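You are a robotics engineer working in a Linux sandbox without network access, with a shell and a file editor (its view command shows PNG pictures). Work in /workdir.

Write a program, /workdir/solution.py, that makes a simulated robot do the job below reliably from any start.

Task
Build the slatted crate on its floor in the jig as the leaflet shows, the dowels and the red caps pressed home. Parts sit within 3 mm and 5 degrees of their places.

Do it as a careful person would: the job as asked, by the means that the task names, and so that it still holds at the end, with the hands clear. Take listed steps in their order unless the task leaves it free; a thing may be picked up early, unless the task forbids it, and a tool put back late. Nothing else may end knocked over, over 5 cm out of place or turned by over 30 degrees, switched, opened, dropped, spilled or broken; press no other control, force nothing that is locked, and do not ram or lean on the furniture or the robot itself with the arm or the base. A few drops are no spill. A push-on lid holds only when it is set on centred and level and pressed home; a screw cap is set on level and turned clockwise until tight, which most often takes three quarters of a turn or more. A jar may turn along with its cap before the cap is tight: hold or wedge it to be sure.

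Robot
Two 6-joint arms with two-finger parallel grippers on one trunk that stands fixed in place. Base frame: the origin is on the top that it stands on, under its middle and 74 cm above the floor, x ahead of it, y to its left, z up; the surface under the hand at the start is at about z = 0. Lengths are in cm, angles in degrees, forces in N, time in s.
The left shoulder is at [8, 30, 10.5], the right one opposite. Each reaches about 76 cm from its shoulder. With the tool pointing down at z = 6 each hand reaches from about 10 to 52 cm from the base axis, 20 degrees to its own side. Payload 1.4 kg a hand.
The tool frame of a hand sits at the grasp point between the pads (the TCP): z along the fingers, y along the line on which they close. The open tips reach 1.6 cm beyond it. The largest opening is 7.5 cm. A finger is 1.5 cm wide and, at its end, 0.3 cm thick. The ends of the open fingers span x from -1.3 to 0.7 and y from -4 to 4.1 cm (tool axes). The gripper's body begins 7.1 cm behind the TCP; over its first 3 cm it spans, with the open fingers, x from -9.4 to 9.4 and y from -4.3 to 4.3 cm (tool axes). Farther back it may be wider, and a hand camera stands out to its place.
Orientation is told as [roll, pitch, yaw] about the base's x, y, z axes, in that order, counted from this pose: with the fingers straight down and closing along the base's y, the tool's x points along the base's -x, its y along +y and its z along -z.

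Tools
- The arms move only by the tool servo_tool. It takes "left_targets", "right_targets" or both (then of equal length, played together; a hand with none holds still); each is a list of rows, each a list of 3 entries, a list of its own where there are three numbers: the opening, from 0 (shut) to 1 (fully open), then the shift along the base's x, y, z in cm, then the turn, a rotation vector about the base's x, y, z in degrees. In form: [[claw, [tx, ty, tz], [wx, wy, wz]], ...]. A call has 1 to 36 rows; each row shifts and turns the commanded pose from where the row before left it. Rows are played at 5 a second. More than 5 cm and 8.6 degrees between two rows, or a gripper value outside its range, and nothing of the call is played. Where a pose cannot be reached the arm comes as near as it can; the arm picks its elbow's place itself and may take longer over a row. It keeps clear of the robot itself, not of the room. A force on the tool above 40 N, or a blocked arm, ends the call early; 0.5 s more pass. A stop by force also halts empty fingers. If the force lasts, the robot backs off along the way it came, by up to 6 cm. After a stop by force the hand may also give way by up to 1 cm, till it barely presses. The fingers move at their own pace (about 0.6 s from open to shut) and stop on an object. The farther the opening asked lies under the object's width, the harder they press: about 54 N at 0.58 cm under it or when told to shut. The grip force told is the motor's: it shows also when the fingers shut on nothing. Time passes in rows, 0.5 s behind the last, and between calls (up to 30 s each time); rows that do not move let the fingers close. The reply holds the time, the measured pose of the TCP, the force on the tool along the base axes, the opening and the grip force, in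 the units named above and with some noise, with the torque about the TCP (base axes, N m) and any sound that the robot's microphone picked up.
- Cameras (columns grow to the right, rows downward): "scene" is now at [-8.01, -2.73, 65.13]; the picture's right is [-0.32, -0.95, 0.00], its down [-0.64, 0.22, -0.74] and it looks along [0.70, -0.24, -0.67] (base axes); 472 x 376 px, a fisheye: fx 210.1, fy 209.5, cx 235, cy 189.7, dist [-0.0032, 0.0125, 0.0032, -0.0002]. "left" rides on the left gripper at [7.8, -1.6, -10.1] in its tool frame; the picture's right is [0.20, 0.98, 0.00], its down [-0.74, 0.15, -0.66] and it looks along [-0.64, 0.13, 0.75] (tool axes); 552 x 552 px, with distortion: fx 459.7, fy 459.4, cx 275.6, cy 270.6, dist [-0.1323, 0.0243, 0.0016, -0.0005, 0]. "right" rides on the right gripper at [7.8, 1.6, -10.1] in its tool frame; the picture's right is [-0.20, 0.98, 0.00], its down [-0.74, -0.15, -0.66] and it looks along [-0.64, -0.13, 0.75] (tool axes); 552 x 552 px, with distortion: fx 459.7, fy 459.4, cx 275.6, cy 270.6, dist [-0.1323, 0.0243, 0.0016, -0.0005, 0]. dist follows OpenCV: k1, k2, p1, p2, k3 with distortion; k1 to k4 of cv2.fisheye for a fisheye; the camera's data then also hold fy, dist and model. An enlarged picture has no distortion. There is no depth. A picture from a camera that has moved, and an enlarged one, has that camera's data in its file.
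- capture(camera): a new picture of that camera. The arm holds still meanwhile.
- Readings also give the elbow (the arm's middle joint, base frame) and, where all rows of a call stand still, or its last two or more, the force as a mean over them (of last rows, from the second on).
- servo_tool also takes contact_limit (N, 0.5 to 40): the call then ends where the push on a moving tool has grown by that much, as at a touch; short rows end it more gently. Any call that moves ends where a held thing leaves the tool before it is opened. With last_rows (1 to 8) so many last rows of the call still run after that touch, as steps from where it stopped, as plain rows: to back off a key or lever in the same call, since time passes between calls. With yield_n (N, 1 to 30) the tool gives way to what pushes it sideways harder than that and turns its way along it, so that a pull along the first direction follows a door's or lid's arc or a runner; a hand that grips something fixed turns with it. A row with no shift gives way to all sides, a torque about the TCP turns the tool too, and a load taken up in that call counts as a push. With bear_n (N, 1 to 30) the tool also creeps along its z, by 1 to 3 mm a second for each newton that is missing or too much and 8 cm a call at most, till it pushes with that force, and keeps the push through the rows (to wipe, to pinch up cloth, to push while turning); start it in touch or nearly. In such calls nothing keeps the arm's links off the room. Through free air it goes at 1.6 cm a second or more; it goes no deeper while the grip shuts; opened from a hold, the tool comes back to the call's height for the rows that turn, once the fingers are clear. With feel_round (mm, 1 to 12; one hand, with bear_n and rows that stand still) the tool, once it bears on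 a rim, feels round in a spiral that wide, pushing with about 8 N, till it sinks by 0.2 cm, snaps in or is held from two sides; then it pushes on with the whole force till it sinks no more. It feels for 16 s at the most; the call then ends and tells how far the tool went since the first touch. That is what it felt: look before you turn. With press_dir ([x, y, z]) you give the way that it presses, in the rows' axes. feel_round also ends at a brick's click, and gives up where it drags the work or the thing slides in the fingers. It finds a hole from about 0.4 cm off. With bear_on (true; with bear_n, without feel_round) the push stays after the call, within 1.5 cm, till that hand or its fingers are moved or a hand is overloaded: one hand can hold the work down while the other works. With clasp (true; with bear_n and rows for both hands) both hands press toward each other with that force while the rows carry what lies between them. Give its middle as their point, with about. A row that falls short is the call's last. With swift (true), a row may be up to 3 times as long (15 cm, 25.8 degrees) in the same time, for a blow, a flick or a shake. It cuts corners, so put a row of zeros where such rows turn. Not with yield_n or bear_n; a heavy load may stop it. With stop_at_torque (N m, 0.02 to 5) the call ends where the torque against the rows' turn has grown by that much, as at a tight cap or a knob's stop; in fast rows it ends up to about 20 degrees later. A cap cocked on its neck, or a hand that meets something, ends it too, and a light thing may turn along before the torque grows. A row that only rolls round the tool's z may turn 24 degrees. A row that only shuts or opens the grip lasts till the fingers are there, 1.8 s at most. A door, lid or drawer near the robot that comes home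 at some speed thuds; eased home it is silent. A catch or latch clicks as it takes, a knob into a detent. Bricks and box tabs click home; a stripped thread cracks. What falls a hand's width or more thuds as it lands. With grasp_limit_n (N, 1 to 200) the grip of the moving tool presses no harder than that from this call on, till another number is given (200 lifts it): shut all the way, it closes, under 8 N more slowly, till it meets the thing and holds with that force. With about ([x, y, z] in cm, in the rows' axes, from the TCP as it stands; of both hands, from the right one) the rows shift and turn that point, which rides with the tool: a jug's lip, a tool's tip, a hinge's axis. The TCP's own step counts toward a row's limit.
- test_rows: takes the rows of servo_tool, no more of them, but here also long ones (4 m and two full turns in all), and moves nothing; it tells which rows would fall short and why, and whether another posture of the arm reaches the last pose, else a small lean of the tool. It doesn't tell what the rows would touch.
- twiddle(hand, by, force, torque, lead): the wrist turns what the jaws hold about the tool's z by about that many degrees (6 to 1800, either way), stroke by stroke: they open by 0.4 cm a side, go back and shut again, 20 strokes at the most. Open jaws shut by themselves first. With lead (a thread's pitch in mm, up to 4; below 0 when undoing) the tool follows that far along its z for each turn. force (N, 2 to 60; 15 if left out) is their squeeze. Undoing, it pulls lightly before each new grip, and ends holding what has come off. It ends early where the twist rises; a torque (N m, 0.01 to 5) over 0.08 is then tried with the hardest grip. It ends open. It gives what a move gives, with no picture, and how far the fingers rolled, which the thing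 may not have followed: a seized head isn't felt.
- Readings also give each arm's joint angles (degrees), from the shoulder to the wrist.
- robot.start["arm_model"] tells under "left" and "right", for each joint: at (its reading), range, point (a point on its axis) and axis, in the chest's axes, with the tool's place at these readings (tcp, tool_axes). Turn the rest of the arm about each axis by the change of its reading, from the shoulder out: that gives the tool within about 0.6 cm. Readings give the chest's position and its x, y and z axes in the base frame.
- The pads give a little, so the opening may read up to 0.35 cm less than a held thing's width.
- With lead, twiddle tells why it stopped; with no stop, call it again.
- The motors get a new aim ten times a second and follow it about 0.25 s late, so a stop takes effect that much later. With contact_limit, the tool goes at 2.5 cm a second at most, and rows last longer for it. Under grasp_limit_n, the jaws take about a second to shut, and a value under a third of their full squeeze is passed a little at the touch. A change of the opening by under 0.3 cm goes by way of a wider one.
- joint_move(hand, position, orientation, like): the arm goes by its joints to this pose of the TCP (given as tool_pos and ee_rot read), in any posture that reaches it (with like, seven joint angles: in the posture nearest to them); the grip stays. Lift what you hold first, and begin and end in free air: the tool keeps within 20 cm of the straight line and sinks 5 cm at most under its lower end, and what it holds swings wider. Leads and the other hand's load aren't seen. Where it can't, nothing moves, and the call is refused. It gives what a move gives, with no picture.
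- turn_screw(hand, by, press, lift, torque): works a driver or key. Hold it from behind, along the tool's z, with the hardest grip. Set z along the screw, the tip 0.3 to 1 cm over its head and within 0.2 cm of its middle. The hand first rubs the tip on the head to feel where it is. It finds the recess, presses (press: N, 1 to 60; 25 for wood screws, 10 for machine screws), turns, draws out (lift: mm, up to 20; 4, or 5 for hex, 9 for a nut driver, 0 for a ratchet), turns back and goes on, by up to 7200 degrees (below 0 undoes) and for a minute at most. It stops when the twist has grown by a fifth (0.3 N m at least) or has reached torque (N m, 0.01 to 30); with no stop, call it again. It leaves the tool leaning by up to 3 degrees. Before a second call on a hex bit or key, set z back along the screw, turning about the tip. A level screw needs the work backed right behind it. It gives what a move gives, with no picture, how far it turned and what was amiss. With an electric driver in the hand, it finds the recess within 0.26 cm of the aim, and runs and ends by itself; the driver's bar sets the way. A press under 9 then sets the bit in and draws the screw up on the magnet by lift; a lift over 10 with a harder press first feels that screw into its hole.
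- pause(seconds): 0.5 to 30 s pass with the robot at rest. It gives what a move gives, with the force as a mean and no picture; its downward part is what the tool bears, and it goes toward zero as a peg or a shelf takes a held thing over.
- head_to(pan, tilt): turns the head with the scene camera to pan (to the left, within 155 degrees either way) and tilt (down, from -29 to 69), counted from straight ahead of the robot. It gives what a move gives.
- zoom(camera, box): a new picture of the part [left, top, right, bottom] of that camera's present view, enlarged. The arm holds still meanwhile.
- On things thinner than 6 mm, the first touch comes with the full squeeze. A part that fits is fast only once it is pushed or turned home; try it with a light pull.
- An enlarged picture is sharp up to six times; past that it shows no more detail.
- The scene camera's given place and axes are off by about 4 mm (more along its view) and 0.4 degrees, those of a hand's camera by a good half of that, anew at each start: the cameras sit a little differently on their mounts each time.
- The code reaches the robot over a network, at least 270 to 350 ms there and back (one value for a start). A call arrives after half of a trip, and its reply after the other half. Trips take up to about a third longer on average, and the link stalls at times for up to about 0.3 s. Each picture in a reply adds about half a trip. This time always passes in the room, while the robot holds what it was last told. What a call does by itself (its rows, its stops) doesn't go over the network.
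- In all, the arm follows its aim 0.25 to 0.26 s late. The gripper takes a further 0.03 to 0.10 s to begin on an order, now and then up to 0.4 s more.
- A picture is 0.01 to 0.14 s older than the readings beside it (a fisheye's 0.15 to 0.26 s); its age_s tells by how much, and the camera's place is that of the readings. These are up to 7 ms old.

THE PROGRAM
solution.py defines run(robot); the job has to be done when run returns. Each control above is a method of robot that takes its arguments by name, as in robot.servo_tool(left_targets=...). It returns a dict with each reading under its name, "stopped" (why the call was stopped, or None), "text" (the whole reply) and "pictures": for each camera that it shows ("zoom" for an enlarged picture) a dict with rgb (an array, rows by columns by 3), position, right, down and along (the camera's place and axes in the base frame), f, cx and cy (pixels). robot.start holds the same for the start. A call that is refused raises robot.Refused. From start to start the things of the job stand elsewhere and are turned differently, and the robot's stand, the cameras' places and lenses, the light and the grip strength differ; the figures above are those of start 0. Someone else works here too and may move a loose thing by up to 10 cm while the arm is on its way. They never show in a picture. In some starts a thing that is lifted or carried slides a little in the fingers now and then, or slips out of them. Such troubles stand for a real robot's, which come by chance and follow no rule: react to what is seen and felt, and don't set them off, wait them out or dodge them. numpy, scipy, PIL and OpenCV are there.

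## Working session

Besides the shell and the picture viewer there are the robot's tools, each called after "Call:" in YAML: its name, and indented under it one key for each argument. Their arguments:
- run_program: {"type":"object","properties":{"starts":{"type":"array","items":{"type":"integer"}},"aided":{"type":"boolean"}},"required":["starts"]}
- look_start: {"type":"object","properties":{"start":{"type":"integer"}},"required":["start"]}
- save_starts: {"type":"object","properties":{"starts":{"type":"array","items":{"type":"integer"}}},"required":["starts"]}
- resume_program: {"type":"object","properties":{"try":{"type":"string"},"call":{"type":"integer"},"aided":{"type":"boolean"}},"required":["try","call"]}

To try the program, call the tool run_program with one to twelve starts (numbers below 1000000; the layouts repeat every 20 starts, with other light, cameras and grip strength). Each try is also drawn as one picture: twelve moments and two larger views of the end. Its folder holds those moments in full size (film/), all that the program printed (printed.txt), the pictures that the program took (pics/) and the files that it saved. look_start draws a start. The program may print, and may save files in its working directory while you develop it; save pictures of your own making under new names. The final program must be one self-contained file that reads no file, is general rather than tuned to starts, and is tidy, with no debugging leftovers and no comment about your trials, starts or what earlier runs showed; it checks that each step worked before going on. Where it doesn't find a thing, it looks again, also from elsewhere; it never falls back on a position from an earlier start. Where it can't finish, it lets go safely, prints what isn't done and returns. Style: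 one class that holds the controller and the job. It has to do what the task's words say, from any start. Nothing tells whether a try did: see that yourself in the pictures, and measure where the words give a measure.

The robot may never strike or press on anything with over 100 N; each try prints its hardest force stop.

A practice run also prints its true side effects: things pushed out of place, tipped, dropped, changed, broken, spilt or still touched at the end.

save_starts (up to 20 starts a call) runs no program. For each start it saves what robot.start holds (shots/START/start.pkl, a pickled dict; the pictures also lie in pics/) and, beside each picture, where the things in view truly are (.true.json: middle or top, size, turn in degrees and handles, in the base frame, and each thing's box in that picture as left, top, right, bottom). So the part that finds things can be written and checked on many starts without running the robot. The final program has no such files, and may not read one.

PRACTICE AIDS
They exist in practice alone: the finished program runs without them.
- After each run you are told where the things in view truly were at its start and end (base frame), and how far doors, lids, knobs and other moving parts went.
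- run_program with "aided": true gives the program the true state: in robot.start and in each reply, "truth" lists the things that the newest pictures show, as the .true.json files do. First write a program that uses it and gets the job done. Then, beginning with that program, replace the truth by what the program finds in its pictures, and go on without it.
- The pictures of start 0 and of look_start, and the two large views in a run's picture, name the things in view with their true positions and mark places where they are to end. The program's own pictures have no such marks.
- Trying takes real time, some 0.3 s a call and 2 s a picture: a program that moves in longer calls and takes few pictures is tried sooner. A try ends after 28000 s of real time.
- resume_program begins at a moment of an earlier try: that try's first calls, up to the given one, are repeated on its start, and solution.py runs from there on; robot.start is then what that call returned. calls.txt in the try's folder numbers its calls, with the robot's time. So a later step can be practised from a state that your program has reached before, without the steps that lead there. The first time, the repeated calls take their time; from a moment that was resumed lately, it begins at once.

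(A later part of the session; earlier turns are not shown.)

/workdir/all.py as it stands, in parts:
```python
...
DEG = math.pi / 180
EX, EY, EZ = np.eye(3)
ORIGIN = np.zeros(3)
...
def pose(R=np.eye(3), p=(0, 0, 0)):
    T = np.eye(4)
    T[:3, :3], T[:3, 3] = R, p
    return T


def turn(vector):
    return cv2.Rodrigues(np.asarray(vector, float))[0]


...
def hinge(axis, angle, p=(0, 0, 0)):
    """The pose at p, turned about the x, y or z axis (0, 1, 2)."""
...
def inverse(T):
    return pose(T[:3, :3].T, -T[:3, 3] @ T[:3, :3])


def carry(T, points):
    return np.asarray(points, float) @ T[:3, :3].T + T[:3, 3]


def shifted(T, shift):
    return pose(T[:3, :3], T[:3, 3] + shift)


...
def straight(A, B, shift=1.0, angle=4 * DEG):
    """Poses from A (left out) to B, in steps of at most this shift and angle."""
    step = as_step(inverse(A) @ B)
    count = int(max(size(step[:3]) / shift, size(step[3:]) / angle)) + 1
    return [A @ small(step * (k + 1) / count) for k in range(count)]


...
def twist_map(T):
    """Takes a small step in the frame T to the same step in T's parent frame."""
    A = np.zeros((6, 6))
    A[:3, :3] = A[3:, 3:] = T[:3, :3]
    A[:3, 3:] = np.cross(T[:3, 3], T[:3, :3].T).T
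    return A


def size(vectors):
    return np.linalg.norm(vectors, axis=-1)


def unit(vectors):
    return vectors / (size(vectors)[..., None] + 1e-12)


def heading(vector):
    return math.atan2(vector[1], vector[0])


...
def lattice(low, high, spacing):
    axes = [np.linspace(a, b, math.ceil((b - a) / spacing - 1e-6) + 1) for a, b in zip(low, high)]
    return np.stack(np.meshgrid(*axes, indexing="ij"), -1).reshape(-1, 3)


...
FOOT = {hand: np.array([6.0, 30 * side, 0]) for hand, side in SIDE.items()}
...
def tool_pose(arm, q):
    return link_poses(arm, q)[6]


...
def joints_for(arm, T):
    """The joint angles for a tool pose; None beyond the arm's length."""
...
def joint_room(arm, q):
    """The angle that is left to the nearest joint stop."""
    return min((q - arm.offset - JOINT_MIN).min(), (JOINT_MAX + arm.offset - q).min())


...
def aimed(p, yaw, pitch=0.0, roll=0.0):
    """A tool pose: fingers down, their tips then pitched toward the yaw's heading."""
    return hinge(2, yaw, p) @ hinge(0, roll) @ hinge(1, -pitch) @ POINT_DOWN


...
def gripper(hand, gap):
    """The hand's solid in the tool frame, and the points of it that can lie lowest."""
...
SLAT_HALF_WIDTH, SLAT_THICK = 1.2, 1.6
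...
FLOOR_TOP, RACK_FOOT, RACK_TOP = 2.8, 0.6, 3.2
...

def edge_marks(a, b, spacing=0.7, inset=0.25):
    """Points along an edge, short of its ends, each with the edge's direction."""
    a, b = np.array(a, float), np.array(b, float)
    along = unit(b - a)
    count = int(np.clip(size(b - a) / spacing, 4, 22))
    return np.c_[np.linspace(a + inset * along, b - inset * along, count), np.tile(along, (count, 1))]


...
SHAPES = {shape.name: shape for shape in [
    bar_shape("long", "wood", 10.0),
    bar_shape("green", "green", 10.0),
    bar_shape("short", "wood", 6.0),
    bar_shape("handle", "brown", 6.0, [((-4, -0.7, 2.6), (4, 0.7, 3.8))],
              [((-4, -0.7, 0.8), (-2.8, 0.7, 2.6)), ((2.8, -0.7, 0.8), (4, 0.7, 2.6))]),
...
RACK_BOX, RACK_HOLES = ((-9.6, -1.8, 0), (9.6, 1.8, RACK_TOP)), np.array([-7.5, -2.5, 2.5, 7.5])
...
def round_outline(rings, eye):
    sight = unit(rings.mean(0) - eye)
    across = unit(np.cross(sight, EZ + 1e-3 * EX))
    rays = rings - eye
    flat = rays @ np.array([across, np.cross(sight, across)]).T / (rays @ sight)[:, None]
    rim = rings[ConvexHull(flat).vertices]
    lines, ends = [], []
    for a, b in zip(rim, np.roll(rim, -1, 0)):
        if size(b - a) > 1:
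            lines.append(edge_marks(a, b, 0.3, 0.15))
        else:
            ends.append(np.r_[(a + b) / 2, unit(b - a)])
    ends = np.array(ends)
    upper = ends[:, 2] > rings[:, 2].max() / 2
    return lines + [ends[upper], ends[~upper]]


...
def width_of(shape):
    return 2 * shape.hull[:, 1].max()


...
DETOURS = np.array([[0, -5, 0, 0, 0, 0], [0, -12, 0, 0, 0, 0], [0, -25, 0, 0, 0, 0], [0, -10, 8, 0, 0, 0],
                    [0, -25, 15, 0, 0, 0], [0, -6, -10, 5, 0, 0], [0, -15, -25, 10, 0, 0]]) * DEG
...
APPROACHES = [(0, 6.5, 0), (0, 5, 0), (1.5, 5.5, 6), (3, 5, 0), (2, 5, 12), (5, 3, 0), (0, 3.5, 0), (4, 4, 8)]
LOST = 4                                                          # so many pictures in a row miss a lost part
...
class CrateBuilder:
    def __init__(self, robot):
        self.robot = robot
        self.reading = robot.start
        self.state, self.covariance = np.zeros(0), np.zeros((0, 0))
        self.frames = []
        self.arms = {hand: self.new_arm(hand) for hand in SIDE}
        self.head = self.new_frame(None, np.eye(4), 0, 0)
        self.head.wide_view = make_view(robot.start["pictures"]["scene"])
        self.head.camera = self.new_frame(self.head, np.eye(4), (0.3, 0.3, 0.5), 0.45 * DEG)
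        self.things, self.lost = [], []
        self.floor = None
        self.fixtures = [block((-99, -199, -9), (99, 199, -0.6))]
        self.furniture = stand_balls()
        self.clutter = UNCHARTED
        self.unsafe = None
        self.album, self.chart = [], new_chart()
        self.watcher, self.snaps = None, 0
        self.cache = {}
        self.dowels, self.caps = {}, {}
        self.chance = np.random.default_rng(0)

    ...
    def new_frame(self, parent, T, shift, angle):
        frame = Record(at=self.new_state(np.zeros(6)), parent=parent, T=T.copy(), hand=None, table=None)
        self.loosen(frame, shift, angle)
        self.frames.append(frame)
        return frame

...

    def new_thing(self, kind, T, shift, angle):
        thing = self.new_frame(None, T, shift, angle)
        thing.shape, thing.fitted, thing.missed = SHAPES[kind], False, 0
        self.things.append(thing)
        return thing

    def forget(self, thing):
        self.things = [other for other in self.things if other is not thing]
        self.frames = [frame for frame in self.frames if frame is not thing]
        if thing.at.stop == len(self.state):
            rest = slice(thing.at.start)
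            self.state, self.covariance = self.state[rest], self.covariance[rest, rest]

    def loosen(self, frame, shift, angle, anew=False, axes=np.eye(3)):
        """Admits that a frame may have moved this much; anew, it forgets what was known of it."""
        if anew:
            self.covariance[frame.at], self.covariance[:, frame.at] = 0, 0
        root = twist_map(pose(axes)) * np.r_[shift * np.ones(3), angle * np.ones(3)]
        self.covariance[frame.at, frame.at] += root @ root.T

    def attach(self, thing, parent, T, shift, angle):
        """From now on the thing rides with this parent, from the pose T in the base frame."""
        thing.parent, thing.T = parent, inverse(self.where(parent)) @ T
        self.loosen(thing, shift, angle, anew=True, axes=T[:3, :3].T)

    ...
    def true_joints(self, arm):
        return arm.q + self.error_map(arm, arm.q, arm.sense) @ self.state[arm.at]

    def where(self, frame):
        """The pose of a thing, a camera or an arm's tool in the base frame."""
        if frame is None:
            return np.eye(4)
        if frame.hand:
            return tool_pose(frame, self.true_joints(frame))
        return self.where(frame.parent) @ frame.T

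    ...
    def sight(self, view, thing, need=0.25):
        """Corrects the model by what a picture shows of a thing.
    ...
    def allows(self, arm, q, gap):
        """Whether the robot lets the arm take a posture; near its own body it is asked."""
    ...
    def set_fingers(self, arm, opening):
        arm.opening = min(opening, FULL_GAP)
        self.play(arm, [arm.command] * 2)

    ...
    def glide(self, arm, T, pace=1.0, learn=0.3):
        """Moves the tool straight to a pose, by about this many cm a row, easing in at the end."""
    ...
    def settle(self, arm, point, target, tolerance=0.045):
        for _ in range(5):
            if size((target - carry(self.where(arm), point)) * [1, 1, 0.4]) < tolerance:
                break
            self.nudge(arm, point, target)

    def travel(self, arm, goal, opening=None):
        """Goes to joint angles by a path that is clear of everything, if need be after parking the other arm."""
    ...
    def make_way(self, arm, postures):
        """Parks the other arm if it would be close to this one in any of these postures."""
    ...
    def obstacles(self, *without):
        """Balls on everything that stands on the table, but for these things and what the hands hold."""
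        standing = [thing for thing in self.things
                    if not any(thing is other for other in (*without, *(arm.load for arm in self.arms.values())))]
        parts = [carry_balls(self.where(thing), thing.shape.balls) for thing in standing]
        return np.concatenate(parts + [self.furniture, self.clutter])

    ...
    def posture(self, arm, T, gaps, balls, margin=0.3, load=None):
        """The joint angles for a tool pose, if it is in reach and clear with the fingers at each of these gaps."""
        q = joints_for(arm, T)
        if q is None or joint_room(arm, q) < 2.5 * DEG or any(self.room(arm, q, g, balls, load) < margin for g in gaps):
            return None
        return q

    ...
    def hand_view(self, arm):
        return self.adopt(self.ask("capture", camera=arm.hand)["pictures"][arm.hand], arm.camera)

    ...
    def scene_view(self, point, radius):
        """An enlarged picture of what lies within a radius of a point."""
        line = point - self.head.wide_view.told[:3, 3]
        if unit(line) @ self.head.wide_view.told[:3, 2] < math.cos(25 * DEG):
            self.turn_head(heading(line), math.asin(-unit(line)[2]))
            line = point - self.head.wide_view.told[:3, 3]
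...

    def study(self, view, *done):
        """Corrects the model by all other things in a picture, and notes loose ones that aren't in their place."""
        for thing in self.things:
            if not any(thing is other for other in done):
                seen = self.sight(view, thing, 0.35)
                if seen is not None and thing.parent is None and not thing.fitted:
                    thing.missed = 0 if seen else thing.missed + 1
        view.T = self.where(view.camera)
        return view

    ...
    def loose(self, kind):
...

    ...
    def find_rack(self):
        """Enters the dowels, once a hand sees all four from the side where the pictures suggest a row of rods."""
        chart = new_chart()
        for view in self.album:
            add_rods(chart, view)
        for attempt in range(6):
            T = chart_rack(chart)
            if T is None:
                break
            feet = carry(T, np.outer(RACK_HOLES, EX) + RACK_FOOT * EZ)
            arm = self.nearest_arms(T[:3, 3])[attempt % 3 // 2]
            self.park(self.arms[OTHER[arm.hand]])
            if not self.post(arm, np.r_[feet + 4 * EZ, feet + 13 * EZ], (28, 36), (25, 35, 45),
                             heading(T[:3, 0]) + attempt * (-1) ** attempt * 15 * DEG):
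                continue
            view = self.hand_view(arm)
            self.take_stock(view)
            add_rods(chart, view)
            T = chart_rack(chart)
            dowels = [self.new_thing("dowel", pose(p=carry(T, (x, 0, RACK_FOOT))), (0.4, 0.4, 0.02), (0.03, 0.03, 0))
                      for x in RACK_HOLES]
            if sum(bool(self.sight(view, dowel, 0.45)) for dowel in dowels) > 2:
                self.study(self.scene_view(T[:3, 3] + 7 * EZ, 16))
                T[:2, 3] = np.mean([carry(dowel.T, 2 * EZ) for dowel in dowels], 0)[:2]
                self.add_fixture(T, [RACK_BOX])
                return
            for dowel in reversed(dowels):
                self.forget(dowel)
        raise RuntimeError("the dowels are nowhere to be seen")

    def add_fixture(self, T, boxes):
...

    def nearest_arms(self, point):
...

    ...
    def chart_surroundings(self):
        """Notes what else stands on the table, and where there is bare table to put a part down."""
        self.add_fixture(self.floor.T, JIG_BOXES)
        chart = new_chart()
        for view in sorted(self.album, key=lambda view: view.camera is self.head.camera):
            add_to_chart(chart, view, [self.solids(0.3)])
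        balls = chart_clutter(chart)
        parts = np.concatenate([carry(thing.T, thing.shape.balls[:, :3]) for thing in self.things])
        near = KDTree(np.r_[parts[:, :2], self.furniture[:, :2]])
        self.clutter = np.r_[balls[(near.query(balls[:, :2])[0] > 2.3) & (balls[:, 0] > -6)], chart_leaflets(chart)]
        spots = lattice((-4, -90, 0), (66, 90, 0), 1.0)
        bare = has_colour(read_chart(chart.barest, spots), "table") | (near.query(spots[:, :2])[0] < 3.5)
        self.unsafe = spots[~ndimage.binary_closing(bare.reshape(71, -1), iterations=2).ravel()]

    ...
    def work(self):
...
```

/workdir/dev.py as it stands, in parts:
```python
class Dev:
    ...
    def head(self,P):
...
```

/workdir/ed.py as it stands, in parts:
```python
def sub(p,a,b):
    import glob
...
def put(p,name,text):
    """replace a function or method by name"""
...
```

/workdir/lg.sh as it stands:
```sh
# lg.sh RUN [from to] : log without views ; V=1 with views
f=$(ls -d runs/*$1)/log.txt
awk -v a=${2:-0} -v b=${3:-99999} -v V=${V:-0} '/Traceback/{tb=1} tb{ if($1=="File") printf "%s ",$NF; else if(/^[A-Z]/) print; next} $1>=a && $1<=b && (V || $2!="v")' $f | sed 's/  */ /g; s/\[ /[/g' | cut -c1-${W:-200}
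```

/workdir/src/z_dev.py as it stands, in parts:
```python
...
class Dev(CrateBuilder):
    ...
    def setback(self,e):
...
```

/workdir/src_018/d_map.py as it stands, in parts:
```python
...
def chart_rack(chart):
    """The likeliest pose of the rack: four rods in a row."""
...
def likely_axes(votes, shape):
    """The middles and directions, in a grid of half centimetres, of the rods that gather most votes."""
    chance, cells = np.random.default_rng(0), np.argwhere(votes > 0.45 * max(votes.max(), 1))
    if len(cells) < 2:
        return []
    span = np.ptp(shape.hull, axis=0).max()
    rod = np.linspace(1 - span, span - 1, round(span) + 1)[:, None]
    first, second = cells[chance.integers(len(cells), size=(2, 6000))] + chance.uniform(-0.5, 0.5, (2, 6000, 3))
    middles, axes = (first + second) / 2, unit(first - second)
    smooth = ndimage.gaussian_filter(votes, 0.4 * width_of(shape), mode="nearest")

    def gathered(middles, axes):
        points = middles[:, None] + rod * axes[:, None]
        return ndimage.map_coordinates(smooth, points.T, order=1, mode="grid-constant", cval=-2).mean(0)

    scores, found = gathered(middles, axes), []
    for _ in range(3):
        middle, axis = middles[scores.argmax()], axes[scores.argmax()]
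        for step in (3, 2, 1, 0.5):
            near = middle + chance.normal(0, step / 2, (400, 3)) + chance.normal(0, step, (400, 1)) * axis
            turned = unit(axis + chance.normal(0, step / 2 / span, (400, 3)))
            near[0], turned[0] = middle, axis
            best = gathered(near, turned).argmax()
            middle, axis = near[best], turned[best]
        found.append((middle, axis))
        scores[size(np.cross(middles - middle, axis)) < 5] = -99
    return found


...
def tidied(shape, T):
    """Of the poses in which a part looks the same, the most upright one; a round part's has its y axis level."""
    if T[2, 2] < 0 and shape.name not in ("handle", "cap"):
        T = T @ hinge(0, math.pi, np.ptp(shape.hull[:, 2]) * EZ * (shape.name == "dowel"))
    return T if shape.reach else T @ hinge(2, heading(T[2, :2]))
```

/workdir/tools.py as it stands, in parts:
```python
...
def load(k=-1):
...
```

```bash
cd /workdir && cat > src/e_grips.py <<'E'

# ---------------------------------------------------------------- ways to hold the parts
# A hold is the pose of the tool in the frame of the part.

TIP_CLEARANCE = 0.3
PRESS_PITCH = 10.4 * DEG                                          # a push straight down then runs through the wrist
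PITCHES = np.array([-25, -15, -5, 3, 10, 15, 20, 25, 30, 35, 40]) * DEG


def skimming(T, gap, level):
    """The tool pose moved up or down until its lowest fingertip is just clear of a level."""
    return shifted(T, (level + TIP_CLEARANCE - carry(T, gripper("left", gap).tips)[:, 2].min()) * EZ)


def middle_of(shape):
    return (shape.hull.min(0) + shape.hull.max(0)) / 2


def is_fallen(shape, T):
    """Whether a part in this pose lies on its side or on its head."""
    return T[2, 2] < (abs(T[2, 1]) if shape.reach else 0.7)


def width_in(shape, hold):
    return round(np.ptp(shape.hull[:, 2 if abs(hold[2, 1]) > 0.7 else 1]), 1)


def holds(shape, T):
    """The holds of a part that lies in this pose, each with its cost, the best first."""
    found = fallen_holds(shape, T) if is_fallen(shape, T) else upright_holds(shape)
    return sorted(found, key=lambda entry: entry[0])


def upright_holds(shape):
    for pitch in np.r_[PITCHES, np.array([46, 53, 60]) * DEG] if shape.name == "dowel" else PITCHES:
        cost = abs(pitch - PRESS_PITCH) / (20 * DEG)
        if shape.name == "dowel":
            for extra, height in ((0, 8.2), (0.7, 10.3)):
                yield 2 * min(cost, 0.75 + cost / 4) + extra, aimed((0, 0, height), 0, pitch)
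        elif shape.name == "cap":
            yield 2 * cost, skimming(aimed((-math.sin(pitch), 0, 0), 0, pitch), 2.4, 0.1)
        else:
            for along in np.arange(-shape.reach, shape.reach + 1, 2):
                T = aimed((along - math.sin(pitch), 0, 0), 0, pitch)
                yield cost + (along / 3.5) ** 2, skimming(T, 2.4, -SLAT_THICK / 2)


def fallen_holds(shape, T):
    """Holds from above on a fallen part. They cost the less, the more they come from its top."""
    if shape.reach:
        length, up = EX, max((EY, -EY, -EZ), key=lambda axis: T[2, :3] @ axis)
    elif T[2, 2] < -0.7:
        length, up = EX, -EZ
    else:
        length, up = EZ, unit(T[2, :3] * [1, 1, 0])
    for way, pitch in itertools.product((length, -length), np.r_[-40 * DEG, -33 * DEG, PITCHES]):
        lying = pose(np.array([way, np.cross(up, way), up]).T, middle_of(shape))
        half = carry(inverse(lying), shape.hull).max(0)
        for along in {"dowel": (-4.2, -2.5, 0, 2.5, 4.2), "cap": (0,)}.get(shape.name, (-2.5, 0, 2.5)):
            tool = aimed((along - math.sin(pitch), 0, 0), 0, pitch)
            hold = lying @ skimming(tool, 2.4, -half[2] - 0.22 * (shape.name == "dowel"))
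            if shape.name == "dowel":
                yield 5 - abs(along) / 2 + 2 * hold[2, 2] * np.sign(along * way[2]), hold
            else:
                yield 3 + abs(along) / 3 + 3 * hold[2, 2] + abs(pitch - PRESS_PITCH) / 2, hold


def alike(shape, T):
    """The poses in which a part, with the same side up, looks as in this one."""
    count = 2 if shape.reach else 24
    return [T @ hinge(2, 2 * math.pi * k / count) for k in range(count)]


def turned_over(shape, T):
    return T @ hinge(0, math.pi, 2 * middle_of(shape))


def grasps(shape, T, hold, skews):
    """Tool poses, with their costs, from which the fingers close to about this hold.

    A bar may be taken with the tool rolled or skewed; it then turns between the closing pads.
    """
    poses = [T] if is_fallen(shape, T) and T[2, 2] > -0.7 else alike(shape, T)
    found = [(0.0, U @ hold) for U in poses]
    if is_fallen(shape, T):
        length = T[:3, 0 if shape.reach else 2]
        pads = carry(T @ hold, EZ)
        level = carry(T @ hold, gripper("left", 2.4).tips)[:, 2].min() - TIP_CLEARANCE
        for roll in (-16, -8, 8, 16):
            tool = pose(turn(length * roll * DEG), pads) @ shifted(T @ hold, -pads)
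            found.append((abs(roll) / 6, skimming(tool, width_in(shape, hold) + 1.2, level)))
    elif shape.reach:
        for U, roll, skew in itertools.product(poses, (-17, -12, -6, 6, 12, 17), skews):
            lean = hinge(2, skew * DEG, hold[:3, 3] + hold[:3, 2]) @ hinge(0, roll * DEG)
            tool = skimming(lean @ pose(hold[:3, :3], -hold[:3, 2]), 7.0 if skew else 3.6, -SLAT_THICK / 2)
            found.append((abs(roll) / 6 + abs(skew) / 6, U @ tool))
    return found


def letting_go(shape, hold):
    """The pose on the table, as near to upright as the hand's bulk allows, in which to let go of a part."""
    T = hinge(2, -heading(hold[:3, 2])) if hold[2, 2] > -0.8 or shape.name == "dowel" else np.eye(4)
    body = gripper("left", width_in(shape, hold) + 1.0)
    for tilt in [90] if shape.name == "dowel" else range(0, 180, 4):
        U = hinge(1, tilt * DEG) @ T
        floor = min(carry(U, shape.hull)[:, 2].min(), carry(U @ hold, body.tips)[:, 2].min())
        if carry(U @ hold, body.bulges)[:, 2].min() > floor + 1.3:
            break
    return shifted(U, -carry(U, middle_of(shape)) * [1, 1, 0] - floor * EZ)


def strain(arm, q):
    """The cost of a posture near the joints' stops, with a stretched elbow or with a twisted wrist."""
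    return (max(0.0, 1.6 - joint_room(arm, q) / (5 * DEG)) + max(0.0, 3.2 - q[2] / (20 * DEG))
            + abs(q[4] - math.pi / 2) + abs(q[5]) / 2)


def bar_pose(shape, here, there, end):
    """The pose of a bar whose hole at this end opens underneath at here, the other toward there."""
    x = unit(here - there) * end
    y = unit(np.cross(EZ, x))
    R = np.array([x, y, np.cross(x, y)]).T
    return pose(R, here - R @ (end * shape.reach, 0, -SLAT_THICK / 2))


def upright(T, p):
    """The pose at p that differs least from T while its z axis points up."""
    axis = np.cross(T[:3, 2], EZ)
    return pose(turn(unit(axis) * math.atan2(size(axis), T[2, 2])) @ T[:3, :3], p)
E
cat > e2.py <<'E'
from ed import *
sub('d_','0.4 * width_of(shape)','0.4 * np.ptp(shape.hull[:, 1])')
sub('d_','''T @ hinge(0, math.pi, np.ptp(shape.hull[:, 2]) * EZ * (shape.name == "dowel"))''','turned_over(shape, T)')
sub('b_','''def edge_marks(a, b, spacing=0.7, inset=0.25):''','''def edge_marks(a, b, spacing=0.7, inset=0.25, most=22):''')
sub('b_','4, 22))','4, most))')
sub('b_','edge_marks(a, b, 0.3, 0.15)','edge_marks(a, b, 0.26, 0.15, 46)')
sub('k_','thing.shape, thing.fitted, thing.missed = SHAPES[kind], False, 0','thing.shape, thing.fitted, thing.missed, thing.sockets = SHAPES[kind], False, 0, {}')
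sub('m_','thing.parent is None and not thing.fitted:','thing.parent is None and not thing.fitted:')
sub('m_','''            T = chart_rack(chart)
            dowels = [self.new_thing("dowel", pose(p=carry(T, (x, 0, RACK_FOOT))), (0.4, 0.4, 0.02), (0.03, 0.03, 0))
                      for x in RACK_HOLES]
''','''            rack = self.new_frame(None, chart_rack(chart), (0.7, 0.7, 0.02), (0, 0, 5 * DEG))
            dowels = [self.new_thing("dowel", pose(p=(x, 0, RACK_FOOT)), (0.05, 0.05, 0), (0.02, 0.02, 0), rack)
                      for x in RACK_HOLES]
''')
sub('m_','''                T[:2, 3] = np.mean([carry(dowel.T, 2 * EZ) for dowel in dowels], 0)[:2]
                self.add_fixture(T, [RACK_BOX])
''','''                self.add_fixture(rack.T, [RACK_BOX])
''')
sub('m_','''            for dowel in reversed(dowels):
                self.forget(dowel)
''','''            for frame in (*reversed(dowels), rack):
                self.forget(frame)
''')
sub('m_','carry(thing.T, thing.shape.balls[:, :3]) for thing in self.things','carry(self.where(thing), thing.shape.balls[:, :3]) for thing in self.things')
sub('k_','''    def new_thing(self, kind, T, shift, angle):
        thing = self.new_frame(None, T, shift, angle)''','''    def new_thing(self, kind, T, shift, angle, parent=None):
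        thing = self.new_frame(parent, T, shift, angle)''')
E
python e2.py; grep -n "def chart_rack" -A22 src/d_map.py; V=1 W=250 sh lg.sh 018_start206 60 79 | grep " d1" | sed 's/ [hsclg][0-9]*:[0-9X/]*//g'; python - <<'E'
import pickle,sys
sys.path.insert(0,'/workdir')
d=pickle.load(open('/workdir/v/st_6.pkl','rb'))
for t in d['things']:
    if t.shape=='dowel': print(t.T[:3,3].round(1),t.T[:3,2].round(2))
E
```

```text
183:def chart_rack(chart):
184-    """The likeliest pose of the rack: four rods in a row."""
185-    rods = cv2.GaussianBlur(chart.rods, (0, 0), 2)
186-    peaks = cell_points(np.argwhere((rods == cv2.dilate(rods, disc(1.5))) & (rods > 0.2)))
187-    best, T = 0.0, None
188-    for peak, hole in itertools.product(peaks, RACK_HOLES[:2]):
189-        rows = peak + circle(180)[:, None] * (RACK_HOLES - hole)[:, None]
190-        scores = np.sqrt(read_chart(rods, rows)).sum(1)
191-        k = scores.argmax()
192-        if scores[k] > best:
193-            best, T = scores[k], hinge(2, 2 * k * DEG, rows[k].mean(0))
194-    return T
195-
196-
197-def chart_clutter(chart):
198-    """Low balls on what lies on the table or borders it."""
199-    table = has_colour(chart.barest, "table")
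200-    other = cv2.erode((~np.isnan(chart.barest[..., 0]) & ~table).astype(np.uint8), disc(0.6))[::8, ::8] > 0
201-    other &= ndimage.distance_transform_edt(~table[::8, ::8]) < 9
202-    return balls_at(cell_points(8 * np.argwhere(other), 2.8), 0.8)
203-
204-
205-def chart_leaflets(chart):
77 v 77 s d17:60 d18:57 d19:55 d20:34X76 | 
[ 38.8 -21.1   0.6] [-0. -0.  1.]
[ 33.8 -21.    0.6] [-0. -0.  1.]
[ 28.7 -21.    0.6] [-0. -0.  1.]
[ 23.9 -19.6   0.6] [-0.02 -0.12  0.99]
```

```bash
cd /workdir && cat > e3.py <<'E'
from ed import *
put('e_','letting_go','''
def letting_go(shape, hold):
    """The pose over the table's origin in which to let go of a part: as upright as the hand's bulk allows."""
    axis, body = unit(np.cross(EZ, hold[:3, 2])), gripper("left", width_in(shape, hold) + 1.0)
    if shape.reach:
        axis = np.sign(axis) * (np.abs(axis) == np.abs(axis).max())
    poses = [pose(turn(axis * tilt * DEG)) for tilt in range(0, 180, 3)]
    for T in [hinge(1, 90 * DEG) @ hinge(2, -heading(hold[:3, 2]))] if shape.name == "dowel" else poses:
        level = min(carry(T, shape.hull)[:, 2].min(), carry(T @ hold, body.tips)[:, 2].min())
        if carry(T @ hold, body.bulges)[:, 2].min() > level + 0.6 + 4 * (1 - T[2, 2]).clip(0, 0.2):
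            break
    return shifted(T, -carry(T, middle_of(shape)) * [1, 1, 0] - level * EZ)
''')
E
python e3.py; cat > src/n_handle.py <<'E'
    # ------------------------------------------------------------ picking up and putting down
    # A goal has the poses that a part may end in, and the heights over them at which it is handled.

    def way_out(self, arm, T, moves, gap, balls, margin):
        """The first of these moves (inward, up, tilt) that takes the tool clear from a pose; the pose it ends in."""
        inward = unit((FOOT[arm.hand] - T[:3, 3]) * [1, 1, 0])
        for back, up, tilt in moves:
            end = pose(turn(np.cross(EZ, inward) * tilt * DEG) @ T[:3, :3], T[:3, 3] + back * inward + up * EZ)
            if self.posture(arm, end, [gap], balls, margin) is not None and all(
                    self.posture(arm, U, [gap], balls, 0.15) is not None for U in straight(T, end, 1.2)[:-1]):
                return end
        return None

    def plan_pick(self, arm, thing, hold, scene, limit):
        """The cheapest way, under a limit, for an arm to get this hold on a thing where it lies; or None."""
        shape, lying, options = thing.shape, self.where(thing), []
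        for cost, T in grasps(shape, lying, hold, scene.skews):
            q = self.posture(arm, T, [], None)
            if q is not None:
                options.append((cost + strain(arm, q) / 2 + self.dislike(arm, q), T, q))
        width = width_in(shape, hold)
        racked = shape.name == "dowel" and not is_fallen(shape, lying)
        lifts = [(0, RACK_TOP + 0.8 - lying[2, 3], 0)] if racked else APPROACHES
        for cost, T, q in sorted(options, key=lambda entry: entry[0]):
            if cost >= limit or self.room(arm, q, width, scene.others) < 0.25:
                continue
            skew, roll = np.abs(T[:3, 1] @ lying[:3, :3])[::2] * bool(shape.reach)
            for gap in [7.0] if skew > 0.1 else [3.6] if 0.07 < roll < 0.5 else max(width, 2.4) + np.array([2, 1.2]):
                if self.room(arm, q, gap, scene.all) >= 0.25:
                    above = self.way_out(arm, T, APPROACHES, gap, scene.all, 1.1)
                    lift = None if above is None else self.way_out(arm, T, lifts, width, scene.others, 0.3)
                    if lift is not None and self.allows(arm, q, gap):
                        return Record(cost=cost, arm=arm, thing=thing, gap=gap, above=above, lift=lift, grasp=T)
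        return None

    def dislike(self, arm, q):
        """The cost of a posture that is like those in which the arm has had a setback."""
        return sum(2.0 for other in arm.shunned if size(q - other) < 14 * DEG)

    def plan_place(self, arm, shape, hold, goal, balls, margin=1.0):
        """The goal's best pose for an arm with this hold to work at, with its cost; or None."""
        options, width = [], width_in(shape, hold)
        for T in goal.poses:
            postures = [joints_for(arm, shifted(T, rise * EZ) @ hold) for rise in goal.rises]
            if all(q is not None and joint_room(arm, q) > 3 * DEG * margin for q in postures):
                options.append((max(strain(arm, q) + self.dislike(arm, q) for q in postures), T, postures))
        for cost, T, postures in sorted(options, key=lambda entry: entry[0]):
            if all(self.room(arm, q, width + extra, balls) > 0.3 * margin for q in postures for extra in (0, 1)):
                return cost, T
        return None

    def plan_fetch(self, things, goal=None, skews=(0,)):
        """The cheapest pick of one of these things; with a goal, one whose hold also serves there."""
        best, least = None, np.inf
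        for thing in things:
            scene = Record(all=self.obstacles(), others=self.obstacles(thing), skews=skews)
            for (cost, hold), arm in itertools.product(holds(thing.shape, self.where(thing)), self.arms.values()):
                if size(self.where(thing)[:3, 3] - FOOT[arm.hand]) > 76 or cost >= least:
                    continue
                place = self.plan_place(arm, thing.shape, hold, goal, scene.others) if goal else (0.0,)
                if place is not None and cost + place[0] < least:
                    pick = self.plan_pick(arm, thing, hold, scene, least - cost - place[0])
                    if pick is not None:
                        pick.cost += cost + place[0]
                        best, least = pick, pick.cost
        return best

    def loosen_lying(self, thing, shift, angle):
        if thing.parent is not None:
            self.loosen(thing, (shift / 5, shift / 5, 0), (angle, angle, 0))
        else:
            self.loosen(thing, (shift, shift, 0), (0, 0, angle), axes=self.where(thing)[:3, :3].T)

    def check_lying(self, arm, thing, planned, *others):
        """Sees that a thing is still about where a pick was planned; returns the change of its pose."""
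        view = self.hand_view(arm)
        self.study(view, thing, *others)
        self.loosen_lying(thing, 0.15, DEG)
        seen = self.sight(view, thing, 0.35)
        if not seen:
            self.loosen_lying(thing, 0.6, 3 * DEG)
            seen = self.sight(view, thing, 0.4) or self.sight(self.scene_view(planned[:3, 3], 15), thing, 0.4)
        if not seen and not thing.fitted:
            thing.missed = LOST
            raise RuntimeError(f"the {thing.shape.name} isn't where it was")
        if size((self.where(thing) - planned)[:3, 3]) > 1.0 or size((self.where(thing) - planned)[:3, 0]) > 0.1:
            raise RuntimeError(f"the {thing.shape.name} has moved")
        return self.where(thing) @ inverse(planned)

    def pick(self, plan, lift=True):
        """Looks at the thing on the way down, grips it, lifts it, and sees how it lies in the fingers."""
        arm, thing = plan.arm, plan.thing
        planned = self.where(thing)
        self.attempt = arm, joints_for(arm, plan.grasp)
        self.make_way(arm, [joints_for(arm, T) for T in (plan.above, plan.grasp, plan.lift)])
        self.travel(arm, joints_for(arm, plan.above), plan.gap)
        change = self.check_lying(arm, thing, planned)
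        self.glide(arm, change @ straight(plan.grasp, plan.above, 0.5)[5])
        change = self.check_lying(arm, thing, planned, *self.things)
        self.glide(arm, change @ plan.grasp)
        self.settle(arm, EZ, carry(change @ plan.grasp, EZ), 0.07 if thing.parent else 0.12)
        self.grip(arm, thing)
        if lift:
            self.glide(arm, change @ plan.lift, 0.8)
            self.check_load(arm)
        return arm

    def grip(self, arm, thing):
        """Shuts the fingers on a thing, which centres it between the pads and squares it to them."""
        shape = thing.shape
        arm.width = width_in(shape, inverse(self.where(thing)) @ self.where(arm))
        self.set_fingers(arm, 0.0)
        if abs(arm.gap + 0.12 - arm.width) > 0.3:
            self.set_fingers(arm, 0.0)
        if abs(arm.gap + 0.12 - arm.width) > 0.3:
            thing.missed = LOST
            raise RuntimeError(f"the fingers didn't close on the {shape.name}")
        tool = self.where(arm)
        T = inverse(tool) @ self.where(thing)
        across = unit(EY - T[:3, 2] * T[1, 2])
        if shape.reach or abs(T[1, 2]) > 0.7:
            across = max((*T[:3, 1:3].T, *-T[:3, 1:3].T), key=lambda axis: axis[1])
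        axis = np.cross(across, EY)
        pivot = EZ + across * ((carry(T, middle_of(shape)) - EZ) @ across)
        R = turn(unit(axis) * math.asin(size(axis)))
        self.attach(thing, arm, tool @ pose(R, pivot * [1, 0, 1] - R @ pivot) @ T, 0.03, 0.7 * DEG)
        arm.load, thing.missed = thing, 0
        self.loosen_load(arm, 0.12, 1.5 * DEG)

    def loosen_load(self, arm, shift, angle):
        """A held thing can slide along the pads and turn about the line between them."""
        self.loosen(arm.load, (shift, 0.003, shift), (angle / 15, angle, angle / 15),
                    axes=arm.load.T[:3, :3].T, pivot=carry(inverse(arm.load.T), 0.7 * EZ))

    def check_load(self, arm):
        """Makes sure that the hand still has its load and finds its pose in the fingers; returns the picture."""
        thing = arm.load
        if arm.gap < arm.width - 0.5:
            raise RuntimeError(f"the {thing.shape.name} slipped out of the fingers")
        view = self.hand_view(arm)
        for shift, angle in ((0.03, 0.4), (0.4, 4), (1.2, 12)):
            self.loosen_load(arm, shift, angle * DEG)
            if self.sight(view, thing, 0.3) is not False:
                return view
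        raise RuntimeError(f"the {thing.shape.name} lies askew in the fingers")

    def release(self, arm, parent, T, shift, angle):
        """Opens the fingers a little; the thing is then expected at the pose T."""
        thing, arm.load = arm.load, None
        self.attach(thing, parent, T, shift, angle)
        self.set_fingers(arm, arm.width + 1.0)

    def withdraw(self, arm):
        """Opens the fingers as far as there is room and takes the hand straight out from the work."""
        balls, q, T = self.obstacles(), self.true_joints(arm), self.where(arm)
        gap = max((arm.opening, 3.8, 4.6), key=lambda gap: round(self.room(arm, q, gap, balls), 1) + gap / 100)
        if gap > arm.opening + 0.3:
            self.set_fingers(arm, gap)
        for margin in (1.0, 0.3):
            out = self.way_out(arm, T, APPROACHES, arm.opening, balls, margin)
            if out is not None:
                break
        else:
            out = tool_pose(arm, q + DETOURS[0])
        self.make_way(arm, [joints_for(arm, out)])
        self.glide(arm, out, 1.2, learn=0)

    def fetch(self, kind, goal):
        """Gets a part of this kind in hand, held so that it can go to the goal, by way of the table if need be."""
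        for _ in range(5):
            arm = next((arm for arm in self.arms.values() if arm.load), None)
            if arm is None:
                self.find_lost(kind)
                parts = self.loose(kind)
                parts = [part for part in parts if self.is_in_the_way(part)] or parts
                plan = self.plan_fetch(parts, goal) or self.plan_fetch(parts)
                plan = plan or self.plan_fetch(parts, skews=(-32, -20, 20, 32))
                if plan is None:
                    raise RuntimeError(f"no {kind} can be reached")
                arm = self.pick(plan)
            wanted = arm.load.shape.name == kind
            if wanted and self.plan_place(arm, arm.load.shape, inverse(arm.load.T), goal, self.obstacles(), 0.4):
                return arm
            self.set_down(arm, goal if wanted else None)
        raise RuntimeError(f"no hold on the {kind} serves")

    def bare_spots(self, shape):
        """Places and headings on the bare table at which a part can lie with room round it."""
        balls, half = self.obstacles(), np.ptp(shape.hull, axis=0).max() / 2 - 1.2
        taken = KDTree(np.r_[balls[balls[:, 2] < 8, :2], self.unsafe[:, :2]])
        line, spots, found = np.outer(np.linspace(-half, half, 9), EX), lattice((9, -66, 0), (54, 66, 0), 3.0), []
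        spots = spots[np.minimum(*(size(spots - foot) for foot in FOOT.values())) > 19]
        for yaw in np.arange(0, 180, 22.5 if half > 1 else 180) * DEG:
            room = taken.query((spots[:, None] + carry(hinge(2, yaw), line))[..., :2])[0].min(1)
            found += [(max(0.0, 5.5 - r), hinge(2, yaw, p)) for p, r in zip(spots, room) if r > 3.4]
        return found

    def plan_set_down(self, arm, goal):
        """A pose in which to let go of the load, and the one it will lie in, fit to be picked for the goal."""
        thing, shape, balls = arm.load, arm.load.shape, self.obstacles()
        taker = self.nearest_arms(goal.poses[0][:3, 3])[0] if goal else arm
        held, best, tried = thing.T, None, 0
        tipped = letting_go(shape, inverse(held))

        def rank(entry):
            mine, theirs = (entry[1][:3, 3] - FOOT[one.hand] for one in (arm, taker))
            radial = abs(unit(theirs) @ entry[1][:3, 0])
            return 3 * entry[0] + abs(size(theirs) - 34) + abs(size(mine) - 36) / 2 - 6 * radial

        for _, spot in sorted(self.bare_spots(shape), key=rank):
            poses = [T @ tipped for T in alike(SHAPES["cap" if shape.name == "cap" else "long"], spot)]
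            place = self.plan_place(arm, shape, inverse(held), Record(poses=poses, rises=(4.5, 0.3)), balls)
            if place is None:
                continue
            middle = carry(place[1], middle_of(shape)) * [1, 1, 0]
            lying = place[1] if is_fallen(shape, tipped) else upright(place[1], middle - shape.hull[:, 2].min() * EZ)
            thing.parent, thing.T, arm.load = None, lying, None
            try:
                plan = goal and self.plan_fetch([thing], goal)
            finally:
                thing.parent, thing.T, arm.load = arm, held, thing
            cost, tried = plan.cost if plan else 99, tried + 1
            best = (cost, place[1], lying) if best is None or cost < best[0] else best
            if goal is None or best[0] < 2 + tried / 3 or tried > 30:
                break
        if best is None:
            raise RuntimeError(f"there is no room to put the {shape.name} down")
        return best[1:]

    def set_down(self, arm, goal=None):
        """Lays the load on the table. One that is held sideways is tipped so that it falls upright."""
        thing = arm.load
        spot, lying = self.plan_set_down(arm, goal)
        self.attempt = arm, joints_for(arm, spot @ inverse(thing.T))
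        self.make_way(arm, self.attempt[1:])
        self.travel(arm, joints_for(arm, shifted(spot, 4.5 * EZ) @ inverse(thing.T)))
        self.study(self.check_load(arm), thing)
        self.glide(arm, shifted(spot, 0.08 * EZ) @ inverse(thing.T), 0.8, learn=0)
        self.release(arm, None, lying, 0.01, 0.002)
        self.loosen_lying(thing, 0.3, 2 * DEG)
        T = self.where(arm)
        if abs(T[2, 1]) > 0.4 or spot[2, 2] < 0.99:
            self.glide(arm, shifted(T, -(arm.width + 2) * T[:3, 2]), 0.5, learn=0)
            self.loosen_lying(thing, 1.0, 8 * DEG)
        self.withdraw(arm)
        self.study(self.hand_view(arm))

E
cat > e4.py <<'E'
from ed import *
sub('k_','anew=False, axes=np.eye(3)):','anew=False, axes=np.eye(3), pivot=ORIGIN):')
sub('k_','twist_map(pose(axes))','twist_map(pose(axes, pivot))')
sub('k_','self.watcher, self.snaps = None, 0','self.watcher, self.attempt, self.snaps = None, None, 0')
E
python e4.py
```

```text
(no output)
```

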